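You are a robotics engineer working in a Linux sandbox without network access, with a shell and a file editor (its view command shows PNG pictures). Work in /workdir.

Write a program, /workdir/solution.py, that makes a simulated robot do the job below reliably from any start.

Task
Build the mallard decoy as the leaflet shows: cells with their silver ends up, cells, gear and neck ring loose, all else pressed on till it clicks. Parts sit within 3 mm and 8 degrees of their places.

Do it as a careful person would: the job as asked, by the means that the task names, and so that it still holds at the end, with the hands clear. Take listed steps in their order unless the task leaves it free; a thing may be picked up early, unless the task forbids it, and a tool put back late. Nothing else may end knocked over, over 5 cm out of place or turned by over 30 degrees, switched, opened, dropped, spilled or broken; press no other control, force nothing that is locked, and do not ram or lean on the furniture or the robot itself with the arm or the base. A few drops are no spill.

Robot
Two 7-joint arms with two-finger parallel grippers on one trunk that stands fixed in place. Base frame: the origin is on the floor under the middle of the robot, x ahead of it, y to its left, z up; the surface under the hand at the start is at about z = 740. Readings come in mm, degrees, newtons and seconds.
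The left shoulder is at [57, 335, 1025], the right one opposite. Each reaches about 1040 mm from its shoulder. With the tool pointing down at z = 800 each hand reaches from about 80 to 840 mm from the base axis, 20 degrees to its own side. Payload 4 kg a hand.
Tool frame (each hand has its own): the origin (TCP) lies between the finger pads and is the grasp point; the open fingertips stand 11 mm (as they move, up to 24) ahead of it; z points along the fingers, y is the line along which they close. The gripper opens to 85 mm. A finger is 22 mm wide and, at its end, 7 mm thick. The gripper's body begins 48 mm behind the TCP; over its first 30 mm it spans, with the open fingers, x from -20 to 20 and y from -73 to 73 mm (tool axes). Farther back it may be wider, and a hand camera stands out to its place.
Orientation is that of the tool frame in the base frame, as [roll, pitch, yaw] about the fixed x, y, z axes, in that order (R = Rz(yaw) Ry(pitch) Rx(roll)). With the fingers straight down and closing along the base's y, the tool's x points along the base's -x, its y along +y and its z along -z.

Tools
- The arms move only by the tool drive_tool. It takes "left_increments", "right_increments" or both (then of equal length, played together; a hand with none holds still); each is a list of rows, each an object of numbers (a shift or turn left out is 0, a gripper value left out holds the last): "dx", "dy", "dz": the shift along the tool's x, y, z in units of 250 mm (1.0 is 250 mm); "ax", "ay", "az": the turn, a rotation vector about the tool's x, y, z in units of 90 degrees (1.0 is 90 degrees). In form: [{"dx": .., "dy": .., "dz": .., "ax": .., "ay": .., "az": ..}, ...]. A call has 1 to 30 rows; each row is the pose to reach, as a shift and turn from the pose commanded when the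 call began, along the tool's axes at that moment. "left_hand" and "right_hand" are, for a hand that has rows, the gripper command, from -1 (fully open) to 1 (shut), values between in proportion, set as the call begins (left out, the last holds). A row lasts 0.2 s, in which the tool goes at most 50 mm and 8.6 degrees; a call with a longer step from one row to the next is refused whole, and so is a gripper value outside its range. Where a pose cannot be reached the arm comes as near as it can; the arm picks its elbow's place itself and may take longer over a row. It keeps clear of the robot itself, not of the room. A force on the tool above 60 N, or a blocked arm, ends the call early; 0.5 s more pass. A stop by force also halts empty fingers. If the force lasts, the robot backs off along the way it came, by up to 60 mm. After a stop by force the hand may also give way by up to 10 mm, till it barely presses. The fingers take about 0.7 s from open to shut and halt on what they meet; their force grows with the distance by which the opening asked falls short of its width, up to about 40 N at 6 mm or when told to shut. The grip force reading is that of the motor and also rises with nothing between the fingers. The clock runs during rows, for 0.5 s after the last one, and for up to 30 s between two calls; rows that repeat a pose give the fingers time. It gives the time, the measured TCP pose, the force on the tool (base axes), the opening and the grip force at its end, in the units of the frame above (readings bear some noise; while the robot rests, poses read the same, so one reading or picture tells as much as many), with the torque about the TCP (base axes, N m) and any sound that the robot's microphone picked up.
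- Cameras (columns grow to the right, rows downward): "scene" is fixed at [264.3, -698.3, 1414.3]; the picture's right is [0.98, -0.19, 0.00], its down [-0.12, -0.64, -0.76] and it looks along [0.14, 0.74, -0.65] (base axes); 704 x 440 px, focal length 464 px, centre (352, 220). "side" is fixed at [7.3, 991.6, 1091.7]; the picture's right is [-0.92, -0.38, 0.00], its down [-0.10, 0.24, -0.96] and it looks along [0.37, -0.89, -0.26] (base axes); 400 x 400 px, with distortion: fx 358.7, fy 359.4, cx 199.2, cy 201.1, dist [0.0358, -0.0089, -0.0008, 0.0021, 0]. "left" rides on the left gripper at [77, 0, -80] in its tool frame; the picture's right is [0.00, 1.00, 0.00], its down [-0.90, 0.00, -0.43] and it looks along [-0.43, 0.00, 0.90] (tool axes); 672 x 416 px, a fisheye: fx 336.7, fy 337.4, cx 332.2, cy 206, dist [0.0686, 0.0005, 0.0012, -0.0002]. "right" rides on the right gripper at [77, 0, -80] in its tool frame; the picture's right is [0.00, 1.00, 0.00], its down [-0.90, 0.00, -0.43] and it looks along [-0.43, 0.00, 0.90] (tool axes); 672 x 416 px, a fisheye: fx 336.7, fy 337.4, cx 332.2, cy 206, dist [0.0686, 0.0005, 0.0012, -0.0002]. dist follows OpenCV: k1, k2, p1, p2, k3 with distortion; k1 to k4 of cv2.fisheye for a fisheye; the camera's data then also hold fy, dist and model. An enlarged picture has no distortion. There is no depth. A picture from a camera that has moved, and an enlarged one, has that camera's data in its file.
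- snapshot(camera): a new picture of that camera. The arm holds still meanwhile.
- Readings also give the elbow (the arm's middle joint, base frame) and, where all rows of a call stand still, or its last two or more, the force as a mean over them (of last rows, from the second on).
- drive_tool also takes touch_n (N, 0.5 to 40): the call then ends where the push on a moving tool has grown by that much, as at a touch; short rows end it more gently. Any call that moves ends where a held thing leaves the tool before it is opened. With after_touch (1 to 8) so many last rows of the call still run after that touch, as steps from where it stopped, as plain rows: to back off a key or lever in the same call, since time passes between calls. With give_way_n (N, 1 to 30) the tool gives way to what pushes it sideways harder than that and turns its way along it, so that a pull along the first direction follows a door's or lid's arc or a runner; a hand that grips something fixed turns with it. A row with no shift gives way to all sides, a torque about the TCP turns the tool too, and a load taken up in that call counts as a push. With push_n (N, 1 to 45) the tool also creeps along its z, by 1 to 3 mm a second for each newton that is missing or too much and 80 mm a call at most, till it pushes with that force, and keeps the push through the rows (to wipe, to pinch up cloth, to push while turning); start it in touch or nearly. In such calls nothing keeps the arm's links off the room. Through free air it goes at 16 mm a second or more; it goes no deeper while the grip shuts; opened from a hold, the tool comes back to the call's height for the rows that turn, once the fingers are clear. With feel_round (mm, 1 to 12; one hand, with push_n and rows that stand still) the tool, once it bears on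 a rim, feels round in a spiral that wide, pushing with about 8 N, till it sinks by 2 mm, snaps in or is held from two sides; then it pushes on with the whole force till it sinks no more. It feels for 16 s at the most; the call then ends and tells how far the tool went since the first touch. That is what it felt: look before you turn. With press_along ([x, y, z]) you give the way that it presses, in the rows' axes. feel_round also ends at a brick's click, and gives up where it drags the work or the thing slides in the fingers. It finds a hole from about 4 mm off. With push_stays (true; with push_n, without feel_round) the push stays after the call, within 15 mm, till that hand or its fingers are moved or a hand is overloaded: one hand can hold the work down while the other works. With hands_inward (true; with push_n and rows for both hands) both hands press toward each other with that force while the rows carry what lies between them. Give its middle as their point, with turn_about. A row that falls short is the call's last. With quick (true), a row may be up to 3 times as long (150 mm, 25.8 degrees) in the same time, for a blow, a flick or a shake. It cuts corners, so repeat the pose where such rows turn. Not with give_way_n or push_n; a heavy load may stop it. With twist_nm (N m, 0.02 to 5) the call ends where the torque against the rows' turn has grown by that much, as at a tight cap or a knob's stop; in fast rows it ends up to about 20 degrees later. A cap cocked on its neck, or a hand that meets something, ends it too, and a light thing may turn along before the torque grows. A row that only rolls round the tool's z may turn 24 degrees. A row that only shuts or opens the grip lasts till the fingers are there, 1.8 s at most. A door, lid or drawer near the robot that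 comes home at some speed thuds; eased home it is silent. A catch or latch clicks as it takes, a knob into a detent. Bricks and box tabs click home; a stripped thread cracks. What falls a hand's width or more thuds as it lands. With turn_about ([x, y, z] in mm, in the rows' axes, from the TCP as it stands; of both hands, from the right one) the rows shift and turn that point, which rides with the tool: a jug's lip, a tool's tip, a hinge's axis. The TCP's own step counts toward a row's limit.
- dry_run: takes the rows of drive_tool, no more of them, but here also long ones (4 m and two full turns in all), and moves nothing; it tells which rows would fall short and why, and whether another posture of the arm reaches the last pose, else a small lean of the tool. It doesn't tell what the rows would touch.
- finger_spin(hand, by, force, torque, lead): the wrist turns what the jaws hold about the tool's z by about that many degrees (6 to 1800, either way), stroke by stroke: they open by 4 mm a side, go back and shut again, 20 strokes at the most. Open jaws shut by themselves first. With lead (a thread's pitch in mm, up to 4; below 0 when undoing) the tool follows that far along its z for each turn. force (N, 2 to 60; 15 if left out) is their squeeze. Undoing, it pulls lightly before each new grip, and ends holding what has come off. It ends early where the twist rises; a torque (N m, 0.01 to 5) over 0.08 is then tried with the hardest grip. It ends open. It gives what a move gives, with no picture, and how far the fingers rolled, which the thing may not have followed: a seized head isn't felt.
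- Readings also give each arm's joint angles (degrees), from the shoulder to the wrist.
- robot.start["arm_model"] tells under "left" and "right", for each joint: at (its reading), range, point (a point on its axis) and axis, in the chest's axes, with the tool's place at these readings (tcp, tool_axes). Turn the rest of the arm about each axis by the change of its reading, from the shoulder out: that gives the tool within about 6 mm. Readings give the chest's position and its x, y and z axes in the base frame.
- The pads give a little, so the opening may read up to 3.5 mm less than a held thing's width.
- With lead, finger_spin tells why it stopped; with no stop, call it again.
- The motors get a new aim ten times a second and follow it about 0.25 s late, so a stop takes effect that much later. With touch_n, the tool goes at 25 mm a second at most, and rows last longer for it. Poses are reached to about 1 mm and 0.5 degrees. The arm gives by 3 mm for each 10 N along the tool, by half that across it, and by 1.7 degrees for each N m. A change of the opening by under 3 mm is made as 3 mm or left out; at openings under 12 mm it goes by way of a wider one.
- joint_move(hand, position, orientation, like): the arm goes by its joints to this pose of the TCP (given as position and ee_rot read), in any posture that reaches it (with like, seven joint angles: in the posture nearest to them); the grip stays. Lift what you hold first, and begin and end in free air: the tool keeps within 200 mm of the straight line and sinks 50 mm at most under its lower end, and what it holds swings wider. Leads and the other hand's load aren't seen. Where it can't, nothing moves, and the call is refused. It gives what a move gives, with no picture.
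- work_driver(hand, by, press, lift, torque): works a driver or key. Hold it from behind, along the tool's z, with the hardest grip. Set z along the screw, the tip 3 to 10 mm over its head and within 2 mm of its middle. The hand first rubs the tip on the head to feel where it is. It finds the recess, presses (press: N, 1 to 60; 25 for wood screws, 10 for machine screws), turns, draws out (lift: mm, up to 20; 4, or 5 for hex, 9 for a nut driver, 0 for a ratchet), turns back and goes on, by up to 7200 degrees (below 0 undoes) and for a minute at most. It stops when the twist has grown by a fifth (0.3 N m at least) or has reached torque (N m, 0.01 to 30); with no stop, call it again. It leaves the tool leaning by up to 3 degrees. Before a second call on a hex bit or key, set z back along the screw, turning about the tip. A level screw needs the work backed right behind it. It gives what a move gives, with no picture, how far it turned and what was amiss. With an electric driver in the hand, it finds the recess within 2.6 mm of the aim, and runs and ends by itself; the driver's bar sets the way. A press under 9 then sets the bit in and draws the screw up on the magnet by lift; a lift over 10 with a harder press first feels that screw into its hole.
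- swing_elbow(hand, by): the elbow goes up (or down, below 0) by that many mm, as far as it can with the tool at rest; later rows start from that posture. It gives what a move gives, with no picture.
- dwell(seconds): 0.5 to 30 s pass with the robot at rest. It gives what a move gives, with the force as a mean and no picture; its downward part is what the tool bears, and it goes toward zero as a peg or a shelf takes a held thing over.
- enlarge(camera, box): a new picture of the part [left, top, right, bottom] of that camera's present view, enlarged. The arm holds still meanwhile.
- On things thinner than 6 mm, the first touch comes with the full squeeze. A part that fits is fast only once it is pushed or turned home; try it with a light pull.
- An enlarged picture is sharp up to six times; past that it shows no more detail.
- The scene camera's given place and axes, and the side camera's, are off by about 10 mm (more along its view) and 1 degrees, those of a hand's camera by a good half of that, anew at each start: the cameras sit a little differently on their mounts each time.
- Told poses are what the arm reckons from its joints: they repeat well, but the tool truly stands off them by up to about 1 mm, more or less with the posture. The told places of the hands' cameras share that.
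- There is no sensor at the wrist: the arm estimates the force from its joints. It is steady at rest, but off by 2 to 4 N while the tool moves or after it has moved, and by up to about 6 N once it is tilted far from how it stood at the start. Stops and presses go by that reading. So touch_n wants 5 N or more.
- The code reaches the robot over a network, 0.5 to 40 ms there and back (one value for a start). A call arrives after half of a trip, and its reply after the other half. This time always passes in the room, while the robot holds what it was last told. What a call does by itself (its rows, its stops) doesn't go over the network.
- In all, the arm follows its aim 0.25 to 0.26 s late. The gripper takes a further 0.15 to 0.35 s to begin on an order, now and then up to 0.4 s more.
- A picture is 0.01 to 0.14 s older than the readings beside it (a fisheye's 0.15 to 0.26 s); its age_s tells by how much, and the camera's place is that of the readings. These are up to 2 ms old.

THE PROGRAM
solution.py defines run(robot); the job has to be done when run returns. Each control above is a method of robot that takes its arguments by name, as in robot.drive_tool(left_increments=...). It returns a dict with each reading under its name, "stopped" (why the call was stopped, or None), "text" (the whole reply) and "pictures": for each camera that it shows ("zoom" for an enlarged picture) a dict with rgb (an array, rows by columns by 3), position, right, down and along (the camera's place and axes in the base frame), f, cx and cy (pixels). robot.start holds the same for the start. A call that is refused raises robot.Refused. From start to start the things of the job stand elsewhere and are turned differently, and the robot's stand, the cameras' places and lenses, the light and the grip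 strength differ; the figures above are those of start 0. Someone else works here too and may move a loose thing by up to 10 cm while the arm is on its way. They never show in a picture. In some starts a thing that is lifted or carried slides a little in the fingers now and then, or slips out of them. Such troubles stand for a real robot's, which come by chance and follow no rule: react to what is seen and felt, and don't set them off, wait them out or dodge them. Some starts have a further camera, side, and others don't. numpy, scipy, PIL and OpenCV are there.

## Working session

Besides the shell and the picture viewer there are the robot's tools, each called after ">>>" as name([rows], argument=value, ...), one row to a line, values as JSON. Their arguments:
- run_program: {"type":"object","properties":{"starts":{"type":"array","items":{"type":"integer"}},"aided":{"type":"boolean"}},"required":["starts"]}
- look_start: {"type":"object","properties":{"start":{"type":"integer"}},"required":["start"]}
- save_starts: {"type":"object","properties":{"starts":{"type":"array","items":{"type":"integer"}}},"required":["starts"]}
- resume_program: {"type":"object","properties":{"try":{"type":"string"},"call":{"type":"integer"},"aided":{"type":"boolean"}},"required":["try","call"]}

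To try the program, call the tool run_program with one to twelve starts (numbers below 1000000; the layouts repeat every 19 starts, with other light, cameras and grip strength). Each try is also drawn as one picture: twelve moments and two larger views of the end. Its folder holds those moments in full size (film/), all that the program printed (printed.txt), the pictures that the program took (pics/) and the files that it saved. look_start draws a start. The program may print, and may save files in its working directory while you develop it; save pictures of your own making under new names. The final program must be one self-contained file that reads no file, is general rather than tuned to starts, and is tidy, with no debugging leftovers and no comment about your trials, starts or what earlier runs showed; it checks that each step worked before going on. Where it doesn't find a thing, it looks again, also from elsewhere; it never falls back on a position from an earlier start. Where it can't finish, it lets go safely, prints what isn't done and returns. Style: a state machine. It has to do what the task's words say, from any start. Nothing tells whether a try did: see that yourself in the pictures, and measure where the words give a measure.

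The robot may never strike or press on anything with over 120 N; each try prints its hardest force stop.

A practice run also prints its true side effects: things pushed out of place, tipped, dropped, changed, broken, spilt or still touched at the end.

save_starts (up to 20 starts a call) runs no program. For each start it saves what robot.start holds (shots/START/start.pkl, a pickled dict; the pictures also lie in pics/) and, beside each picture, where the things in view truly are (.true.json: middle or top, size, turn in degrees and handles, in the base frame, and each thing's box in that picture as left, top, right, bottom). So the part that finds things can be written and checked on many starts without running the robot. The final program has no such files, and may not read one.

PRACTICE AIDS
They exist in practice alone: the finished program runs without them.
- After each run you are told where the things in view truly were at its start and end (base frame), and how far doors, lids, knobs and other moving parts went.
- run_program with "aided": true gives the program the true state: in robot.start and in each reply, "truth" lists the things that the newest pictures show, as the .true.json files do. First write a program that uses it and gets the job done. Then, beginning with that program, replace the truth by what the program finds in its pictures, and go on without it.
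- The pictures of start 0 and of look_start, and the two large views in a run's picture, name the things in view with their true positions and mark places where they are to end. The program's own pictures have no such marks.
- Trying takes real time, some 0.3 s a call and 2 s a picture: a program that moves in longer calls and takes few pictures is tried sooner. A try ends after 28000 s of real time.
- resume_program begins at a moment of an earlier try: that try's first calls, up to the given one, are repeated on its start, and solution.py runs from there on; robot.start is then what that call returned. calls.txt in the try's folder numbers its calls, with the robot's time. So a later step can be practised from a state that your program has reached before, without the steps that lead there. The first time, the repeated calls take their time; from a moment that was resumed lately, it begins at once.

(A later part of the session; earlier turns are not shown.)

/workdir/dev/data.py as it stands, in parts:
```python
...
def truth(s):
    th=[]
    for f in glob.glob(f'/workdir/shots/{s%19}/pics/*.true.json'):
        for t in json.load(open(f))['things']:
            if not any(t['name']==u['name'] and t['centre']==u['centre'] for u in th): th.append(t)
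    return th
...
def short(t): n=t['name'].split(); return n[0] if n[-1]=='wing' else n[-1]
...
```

```bash
cd /workdir && cat dev/common.py dev/vis.py dev/data.py dev/t4.py dev/t8.py dev/exp5.py dev/m2.py; ls runs runs/010_start0 runs/003_start1; cat runs/010_start0/calls.txt | head -30
```

```text
import glob, pickle, json, time, os, sys
def load_src(upto=99):
    ns={}
    for f in sorted(glob.glob('/workdir/src/*.py')):
        if int(os.path.basename(f)[:2])<=upto:
            exec(compile(open(f).read(),f,'exec'),ns)
    return ns
import sys; sys.path.insert(0,'/workdir/dev')
from common import *
globals().update(load_src(int(os.environ.get('UPTO',89))))
np.set_printoptions(precision=2,suppress=True,linewidth=200)
NOM = np.array([77,0,-80.])
def cam_of(p,fix=np.eye(4)):
    R=np.column_stack([p['right'],p['down'],p['along']]); u,_,vt=np.linalg.svd(R); R=u@vt
    return pose(R,apply(p['T'],NOM))@fix
def loadview(f,fix=np.eye(4)):
    p=pickle.load(open(f,'rb')); v=View(p,p['T'],inverse(p['T'])@cam_of(p,fix),round(p.get('width',85))); v.p=p; v.name=f; return v
def overlay(view,items,n=1500,z=1.5,crop=False):
    im=cv2.resize(view.rgb[...,::-1],None,fx=z,fy=z,interpolation=cv2.INTER_CUBIC); allp=[]
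    for body,place in items:
        pts,nm,*_=trace(view,body,place,n)
        for u,v in (view.project(pts)+.5)*z-.5:
            cv2.circle(im,(int(round(u)),int(round(v))),0,(255,0,255),-1); allp.append((u,v))
    if crop and allp:
        a=np.array(allp); c=(a.min(0)+a.max(0))/2; r=(a.max(0)-a.min(0)).max()/2+15
        im=cv2.getRectSubPix(im,(int(2*r),int(2*r)),tuple(c))
    return im
def sheet(ims,out,cols=3,size=620):
    ims=[cv2.resize(i,(size,size),interpolation=cv2.INTER_AREA) if i.shape[0]!=size else i for i in ims]
    while len(ims)%cols: ims.append(np.zeros_like(ims[0]))
    cv2.imwrite(out,np.vstack([np.hstack(ims[i:i+cols]) for i in range(0,len(ims),cols)]))
from vis import *
import re
def survey(d):
    out={}
    for f in sorted(glob.glob(d+'/*_[sc]?.pkl')):
        p=pickle.load(open(f,'rb')); v=View(p['pic'],p['tool'],CAMERA_MOUNT,p['opening']); v.hand=p['hand']; v.name=os.path.basename(f)[:-4]; out[v.name]=v
    return out
def truth(s):
    th=[]
    for f in glob.glob(f'/workdir/shots/{s%19}/pics/*.true.json'):
        for t in json.load(open(f))['things']:
            if not any(t['name']==u['name'] and t['centre']==u['centre'] for u in th): th.append(t)
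    return th
def at(t): return shift(t['centre'][0],t['centre'][1],740)@turn(Z,t['yaw'])
def short(t): n=t['name'].split(); return n[0] if n[-1]=='wing' else n[-1]
REST=dict(hull=shift(-1.3),motor=shift(0,0,13)@turn(Y,90)@shift(0,0,-25),receiver=shift(0,0,8)@turn(Y,90)@shift(0,0,-20),tail=shift(23.5),left=shift(2.9,-62.3),right=shift(2.9,62.3))
REST['head']=from_step([-18.83,31.88,16.97,83.81,8.18,-7.85])
mounts=pickle.load(open('/workdir/dev/mounts.pkl','rb'))
def calibrated(d):
    s=int(d.split('start')[1]); V=survey(d)
    for v in V.values(): v.camera=v.tool@mounts[s,v.hand]
    return s,V
from data import *
H=hull_body(); mounts={}
for d in sorted(glob.glob('runs/010_start*')):
    s=int(d.split('start')[1]); V=survey(d); T=at([t for t in truth(s) if 'hull' in t['name']][0])@shift(-1.3); ax=shift(*apply(T,[0,0,85]))
    for h in HANDS:
        vs=[V[f'{h}_c{i}'] for i in range(3)]; t0=time.time(); fits=[]
        for v in vs:
            c,st=search(v,H,T,ax,(25,25,0,0,0,0),1); f=refine([v],H,c[0],ax,(9,9,9,1,1,2),2*st,count=600); f=refine([v],H,f.place,ax,(9,9,9,1,1,2),1.5,count=900); fits.append(f)
        M,mis=calibrate(vs,fits,ax); mounts[s,h]=M
        P=[v.tool@M@inverse(v.camera)@f.place for v,f in zip(vs,fits)]
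        print(s,h,to_step(inverse(CAMERA_MOUNT)@M),round(mis,1),[round(f.support,2) for f in fits],round(time.time()-t0,1)); print(np.array([to_step(inverse(T@shift(z=85))@p@shift(z=85)) for p in P]).round(2).tolist())
pickle.dump(mounts,open('dev/mounts.pkl','wb'))
from data import *
ims=[]
for d in sorted(glob.glob(sys.argv[1]+'_start*')):
    s,V=calibrated(d); sc=Scene(); t0=time.time(); th=truth(s); views=list(V.values())
    sc.detect(views[2:3],HULL)
    sc.find_leaflet(views); print(s,'leaflet',to_step(sc.leaflet.place)[[0,1,5]],round(time.time()-t0,1))
    order=sorted(sc.parts+sc.others,key=lambda t:-t.kind.body.radius); out=[]
    for t in order: sc.detect(views,t.kind)
    for t in order:
        if not t.seen: out.append(t.kind.name+' MISSING'); continue
        c=apply(t.place,t.kind.body.centre); n=t.kind.name.split(); n=n[0] if n[-1]=='wing' else n[-1]
        e=min([np.linalg.norm(apply(at(u)@REST.get(n,np.eye(4)),t.kind.body.centre)-c) for u in th if short(u)==n]+[99])
        out.append('%s %.0f %.2f %.0f'%(n,e,t.dbg[0].support,t.dbg[1]))
    print('  ','; '.join(out),round(time.time()-t0,1))
    for n in('left_s0','right_s1'):
        v=V[n]; v.blockers[1:]=[]; ims.append(overlay(v,[(b if b is not LEAFLET.body else Body(b.solids),p) for b,p in sc.bodies()],z=1,n=600))
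sheet(ims,'view/a.png',4,480)
import pickle, time
np.set_printoptions(precision=2,suppress=True,linewidth=200)
def vantage(arm, point, distance, yaw, lean):
    """tool pose whose camera sees point at 10 deg off its axis"""
    sight = shift(77,0,-80) @ turn(Y,-18)
    out = unit(np.r_[(point-arm.kinematics.shoulder)[:2],0])
    base = frame(np.cross(-Z,out), -Z, point)
    return base @ turn(Y,lean) @ turn(Z,yaw) @ shift(z=-distance) @ inverse(sight)
def save(arm,v,name):
    cv2.imwrite(name+'.png',v.rgb[...,::-1])
    pickle.dump(dict(pic=dict(rgb=v.rgb,f=v.focal,cx=v.middle[0]+.5,cy=v.middle[1]+.5),tool=v.tool,opening=v.opening,hand=arm.hand),open(name+'.pkl','wb'))
def run(robot):
    hull=[t for t in robot.start['truth'] if 'hull' in t['name']][0]; H=np.array(hull['centre'],float); H[2]=825
    terrain=Terrain([]); 
    for m in terrain.maps.values(): m[:]=265
    for hand in HANDS:
        arm=Arm(robot,hand); t0=time.time()
        def go(T,tag):
            c=arm.reply['clock']; q=arm.posture_for(T); ok=arm.travel(T,terrain); print(tag,ok,round(arm.reply['clock']-c,1),T[:3,3],to_step(inverse(arm.aim)@arm.tool),q,arm.joints,arm.reply['stopped'])
        for i,x in enumerate((400,660)):
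            C=frame(-X,-Z,(x,arm.side*300,1280)); go(C@inverse(CAMERA_MOUNT),'s%d'%i)
            save(arm,arm.photograph(np.array([x,arm.side*300,740.]),400),f'{hand}_s{i}')
        for i,yaw in enumerate((0,90,-90)):
            for lean in (0,10,20,30,40):
                T=vantage(arm,H,310/math.cos(math.radians(lean)),yaw*arm.side,lean)
                if np.isfinite(arm.kinematics.solve(T)[1].min()): break
            go(T,'c%d lean %d'%(i,lean)); save(arm,arm.photograph(H,190),f'{hand}_c{i}')
        go(frame(-Y,-Z,(380,arm.side*500,1090)),'park'); print('real',time.time()-t0)
import sys,cv2,numpy as np
out=sys.argv[1]; cols=int(sys.argv[2]); sc=float(sys.argv[3]); fs=sys.argv[4:]
ims=[cv2.resize(cv2.imread(f),None,fx=sc,fy=sc,interpolation=cv2.INTER_AREA) for f in fs]
h=max(i.shape[0] for i in ims); w=max(i.shape[1] for i in ims)
rows=(len(ims)+cols-1)//cols; M=np.zeros((rows*h,cols*w,3),np.uint8)
for k,(i,f) in enumerate(zip(ims,fs)):
    i=i.copy(); cv2.putText(i,f[-28:],(2,11),0,.4,(255,0,255),1)
    M[k//cols*h:k//cols*h+i.shape[0],k%cols*w:k%cols*w+i.shape[1]]=i
cv2.imwrite(out,M)
runs:
002_start1
003_start1
004_start3
005_start3
006_start3
007_start3
008_start3
009_start3
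010_start0
010_start1
010_start11
010_start2
010_start4
010_start6

runs/003_start1:
calls.txt
film
film.png
hull_all.pkl
hull_all.png
hull_obl0.pkl
hull_obl0.png
hull_obl1.pkl
hull_obl1.png
hull_obl2.pkl
hull_obl2.png
hull_obl3.pkl
hull_obl3.png
hull_obl_all.pkl
hull_obl_all.png
hull_oblw.pkl
hull_oblw.png
hull_top0.pkl
hull_top0.png
hull_top1.pkl
hull_top1.png
hull_top2.pkl
hull_top2.png
hull_top3.pkl
hull_top3.png
hull_w0.pkl
hull_w0.png
hull_w1.pkl
hull_w1.png
leaf0.pkl
leaf0.png
leaf1.pkl
leaf1.png
leaf2.pkl
leaf2.png
leaf3.pkl
leaf3.png
leaf4.pkl
leaf4.png
pics
printed.txt
solution.py

runs/010_start0:
calls.txt
film
film.png
left_c0.pkl
left_c0.png
left_c1.pkl
left_c1.png
left_c2.pkl
left_c2.png
left_s0.pkl
left_s0.png
left_s1.pkl
left_s1.png
pics
printed.txt
right_c0.pkl
right_c0.png
right_c1.pkl
right_c1.png
right_c2.pkl
right_c2.png
right_s0.pkl
right_s0.png
right_s1.pkl
right_s1.png
solution.py
1 4.7 s drive_tool
2 6.0 s drive_tool
3 7.0 s dwell
4 7.1 s enlarge
5 9.8 s drive_tool
6 10.8 s dwell
7 10.8 s enlarge
8 13.8 s drive_tool
9 14.8 s dwell
10 14.8 s enlarge
11 17.9 s drive_tool
12 18.9 s dwell
13 18.9 s enlarge
14 23.5 s drive_tool
15 24.8 s drive_tool
16 25.8 s dwell
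17 25.8 s enlarge
18 28.9 s drive_tool
19 33.5 s drive_tool
20 35.0 s drive_tool
21 36.0 s dwell
22 36.0 s enlarge
23 38.1 s drive_tool
24 39.1 s dwell
25 39.1 s enlarge
26 42.7 s drive_tool
27 43.7 s dwell
28 43.7 s enlarge
29 47.4 s drive_tool
30 48.4 s dwell
```

View /workdir/start0/pics/000_scene.png

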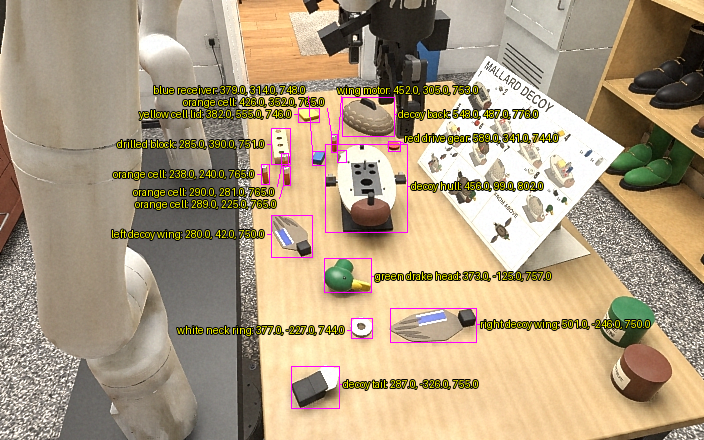

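```bash
cd /workdir && python dev/m2.py view/a.png 2 1.0 runs/003_start1/leaf1.png runs/003_start1/leaf2.png runs/003_start1/leaf3.png runs/003_start1/leaf4.png && python - <<'E'
import json,glob
th=json.load(open('/workdir/shots/0/pics/000_scene.true.json')) if glob.glob('/workdir/shots/0/pics/000_scene.true.json') else None
print(glob.glob('/workdir/shots/0/pics/*'))
print(json.dumps(th)[:2500])
E
```

```text
['/workdir/shots/0/pics/000_scene.png', '/workdir/shots/0/pics/000_left.json', '/workdir/shots/0/pics/000_left.png', '/workdir/shots/0/pics/000_side.true.json', '/workdir/shots/0/pics/000_scene.json', '/workdir/shots/0/pics/000_scene.true.json', '/workdir/shots/0/pics/000_right.true.json', '/workdir/shots/0/pics/000_right.png', '/workdir/shots/0/pics/000_left.true.json', '/workdir/shots/0/pics/000_side.json', '/workdir/shots/0/pics/000_right.json', '/workdir/shots/0/pics/000_side.png']
{"time_s": 0.0, "things": [{"name": "decoy hull", "centre": [456.0, 99.0, 802.0], "size": [272.0, 178.0, 125.0], "yaw": -98.0, "tilt": 0, "foot_top_z": [740.0, 865.0], "box": [325, 144, 407, 232]}, {"name": "orange cell", "centre": [290.0, 281.0, 765.0], "size": [14.0, 14.0, 50.0], "yaw": 25.0, "tilt": 0, "foot_top_z": [740.0, 790.0], "box": [281, 153, 288, 166]}, {"name": "orange cell", "centre": [426.0, 352.0, 765.0], "size": [14.0, 14.0, 50.0], "yaw": -170.0, "tilt": 0, "foot_top_z": [740.0, 790.0], "box": [331, 134, 337, 152]}, {"name": "orange cell", "centre": [238.0, 240.0, 765.0], "size": [14.0, 14.0, 50.0], "yaw": 133.0, "tilt": 0, "foot_top_z": [740.0, 790.0], "box": [261, 164, 269, 184]}, {"name": "orange cell", "centre": [289.0, 225.0, 765.0], "size": [14.0, 14.0, 50.0], "yaw": 78.0, "tilt": 0, "foot_top_z": [740.0, 790.0], "box": [283, 166, 290, 185]}, {"name": "red drive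 gear", "centre": [589.0, 341.0, 744.0], "size": [33.0, 33.0, 9.0], "yaw": -112.0, "tilt": 0, "foot_top_z": [740.0, 749.0], "box": [388, 141, 400, 151]}, {"name": "white neck ring", "centre": [377.0, -227.0, 744.0], "size": [37.0, 37.0, 9.0], "yaw": -9.0, "tilt": 0, "foot_top_z": [740.0, 749.0], "box": [351, 318, 372, 338]}, {"name": "yellow cell lid", "centre": [382.0, 555.0, 746.0], "size": [49.0, 55.0, 13.0], "yaw": 18.0, "tilt": 0, "foot_top_z": [740.0, 753.0], "box": [298, 108, 319, 122]}, {"name": "wing motor", "centre": [452.0, 305.0, 753.0], "size": [26.0, 26.0, 50.0], "yaw": 31.0, "tilt": 90, "foot_top_z": [740.0, 766.0], "box": [337, 150, 346, 162]}, {"name": "blue receiver", "centre": [379.0, 314.0, 748.0], "size": [16.0, 26.0, 40.0], "yaw": -114.0, "tilt": 90, "foot_top_z": [740.0, 756.0], "box": [312, 151, 325, 165]}, {"name": "decoy back", "centre": [548.0, 487.0, 776.0], "size": [178.0, 112.0, 73.0], "yaw": 121.0, "tilt": 0, "foot_top_z": [740.0, 813.0], "box": [342, 97, 394, 136]}, {"name": "green drake head", "centre": [373.0, -125.0, 757.0], "size": [92.0, 43.0, 64.0], "yaw": -33.0, "tilt": 84, "foot_top_z": [725.0, 790.0], "box": [324, 258, 371, 292]}, {"name": "decoy tail", "centre": [287.0, -326.0, 755.0], "size": [74.0, 41.0, 29.0], "yaw": -164.0, "tilt": 0, "foot_top_z": [740.0, 769.0], "box": [291, 366, 339, 408]}, {"name": "left decoy wing", "centre": [280.0, 42.0, 750.0], "size": [65.0, 150.0, 21.0], "yaw": 17.0, "tilt": 0, "foot_top_z": [740.0, 761.0], "box": [271, 215, 312, 257]}, {"name": "right decoy wing", "centre": [501.0, -246.0, 750.0], "size":
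```

View /workdir/view/a.png

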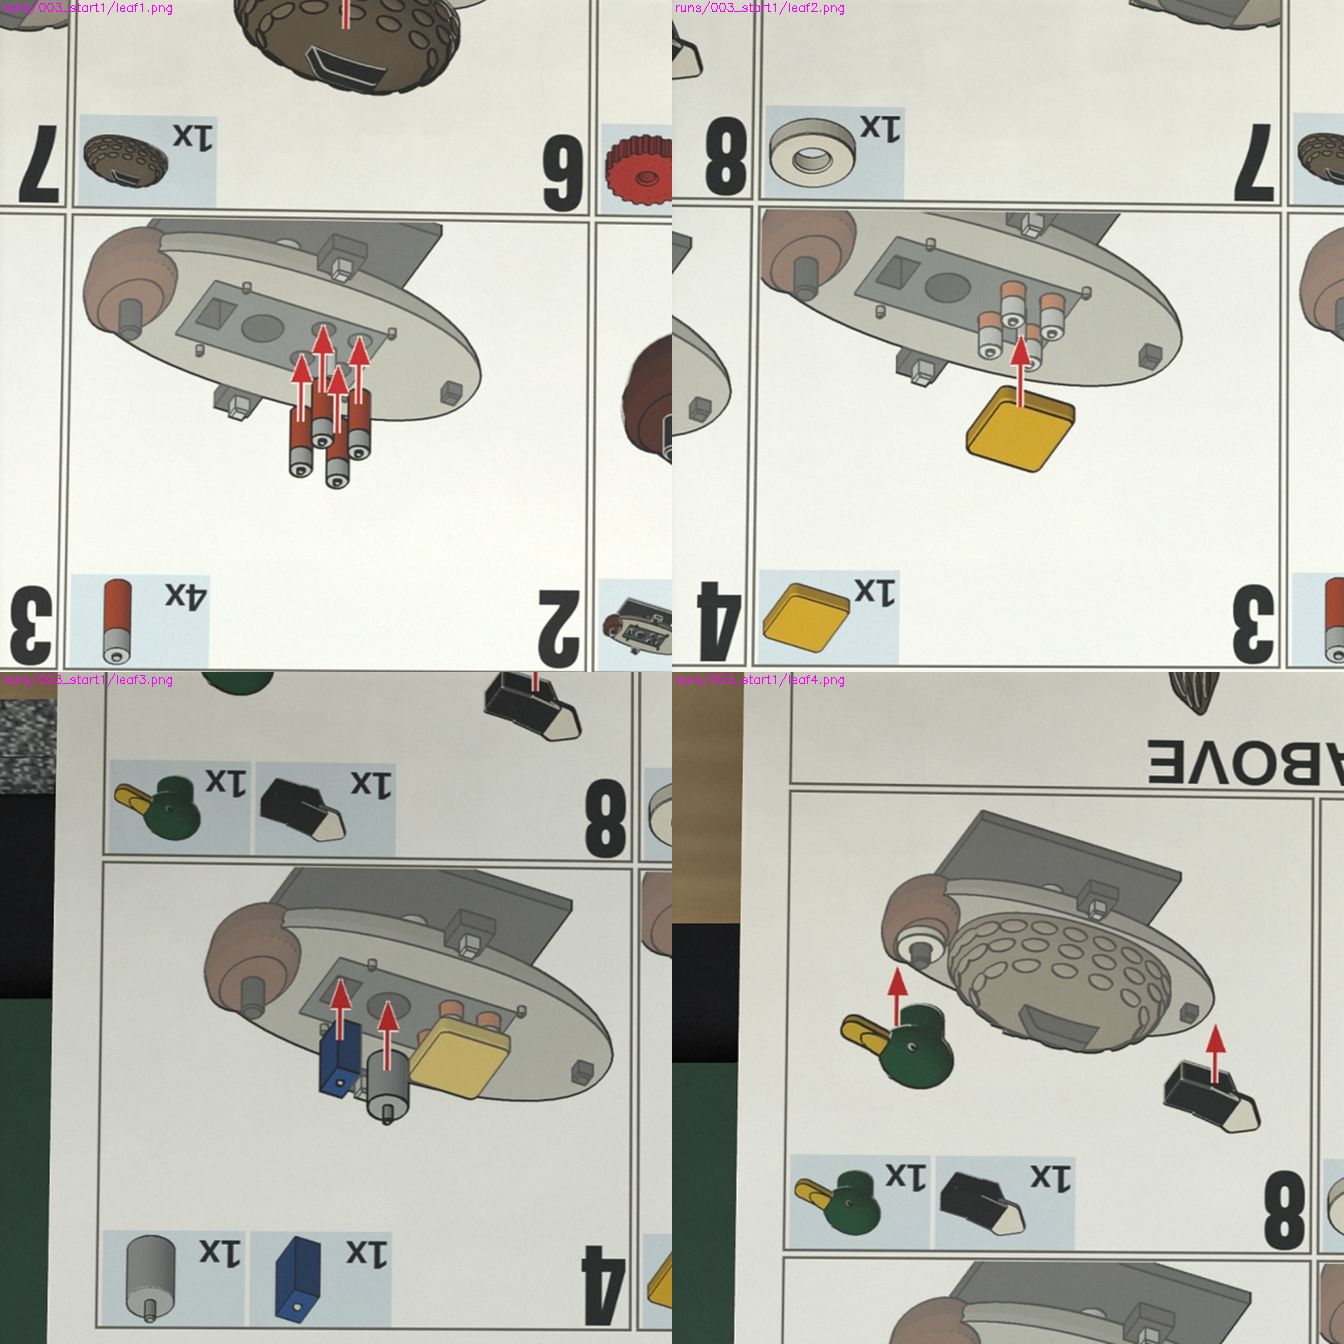

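```bash
cd /workdir && ls runs/010_start0/pics | head; python -c "import numpy,cv2,scipy,sys;print(numpy.__version__,cv2.__version__,scipy.__version__,sys.version)"; cat dev/layouts.py; python - <<'E'
import pickle
s=pickle.load(open('/workdir/shots/0/start.pkl','rb'))
print([k for k in s]); print(s['arm_model']['left']['range'])
E
python - <<'E'
import sys; sys.path.insert(0,'/workdir/dev')
from data import *
for s in range(19):
    th=truth(s); print(s,len(th),[(short(t),t['tilt']) for t in th if t['tilt'] not in (0,)], [short(t) for t in th if short(t) not in 'hull cell gear ring lid motor receiver back head tail left right'.split()])
E
```

```text
000_left.json
000_left.png
000_right.json
000_right.png
000_scene.json
000_scene.png
000_side.json
000_side.png
005_zoom.json
005_zoom.png
2.3.5 4.12.0 1.16.1 3.13.15 (main, Aug  5 2026, 12:25:43) [GCC 15.3.0]
import json,glob,pickle
for s in range(19):
    th={}
    d=pickle.load(open(f'shots/{s}/start.pkl','rb'))
    print('== start',s, list(d['pictures']), d['left_position'],d['left_ee_rot'],d['right_position'],d['right_ee_rot'],d['chest position'], d['pictures']['scene']['position'], d['pictures']['scene']['along'],d['pictures']['scene']['f'])
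    t=json.load(open(f'shots/{s}/pics/000_scene.true.json'))['things']
    for x in t:
        print('  ',x['name'][:18].ljust(18),[int(v) for v in x['centre']],[int(v) for v in x['size']],int(x['yaw']),x['tilt'],x['foot_top_z'], {k:v for k,v in x.items() if k not in('name','centre','size','yaw','tilt','foot_top_z','box')} or '')
['stopped', 'text', 'clock', 'left_position', 'left_ee_rot', 'left_contact_force', 'left_torque', 'left_gripper_width', 'left_grip_force', 'left_joint angles', 'left_elbow', 'right_position', 'right_ee_rot', 'right_contact_force', 'right_torque', 'right_gripper_width', 'right_grip_force', 'right_joint angles', 'right_elbow', 'chest position', 'chest axes', 'pictures', 'arm_model']
[[-175.0, 175.0], [-126.0, 126.0], [-175.0, 175.0], [2.0, 145.0], [-175.0, 175.0], [-117.0, 117.0], [-175.0, 175.0]]
0 16 [('motor', 90), ('receiver', 90), ('head', 84)] ['block']
1 16 [('motor', 90), ('receiver', 90), ('head', 84)] ['leaflet']
2 16 [('motor', 90), ('receiver', 90), ('head', 84)] ['block']
3 16 [('motor', 90), ('receiver', 90), ('head', 84)] ['block']
4 16 [('motor', 90), ('receiver', 90), ('head', 84)] ['block']
5 16 [('motor', 90), ('receiver', 90), ('head', 84)] ['block']
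6 16 [('motor', 90), ('receiver', 90), ('head', 84)] ['block']
7 16 [('motor', 90), ('receiver', 90), ('head', 84)] ['block']
8 16 [('motor', 90), ('receiver', 90), ('head', 84)] ['block']
9 16 [('motor', 90), ('receiver', 90), ('head', 84)] ['block']
10 16 [('motor', 90), ('receiver', 90), ('head', 84)] ['leaflet']
11 16 [('motor', 90), ('receiver', 90), ('head', 84)] ['block']
12 16 [('motor', 90), ('receiver', 90), ('head', 84)] ['block']
13 16 [('motor', 90), ('receiver', 90), ('head', 84)] ['block']
14 16 [('motor', 90), ('receiver', 90), ('head', 84)] ['block']
15 16 [('motor', 90), ('receiver', 90), ('head', 84)] ['block']
16 16 [('motor', 90), ('receiver', 90), ('head', 84)] ['leaflet']
17 16 [('motor', 90), ('receiver', 90), ('head', 84)] ['block']
18 16 [('motor', 90), ('receiver', 90), ('head', 84)] ['block']
```

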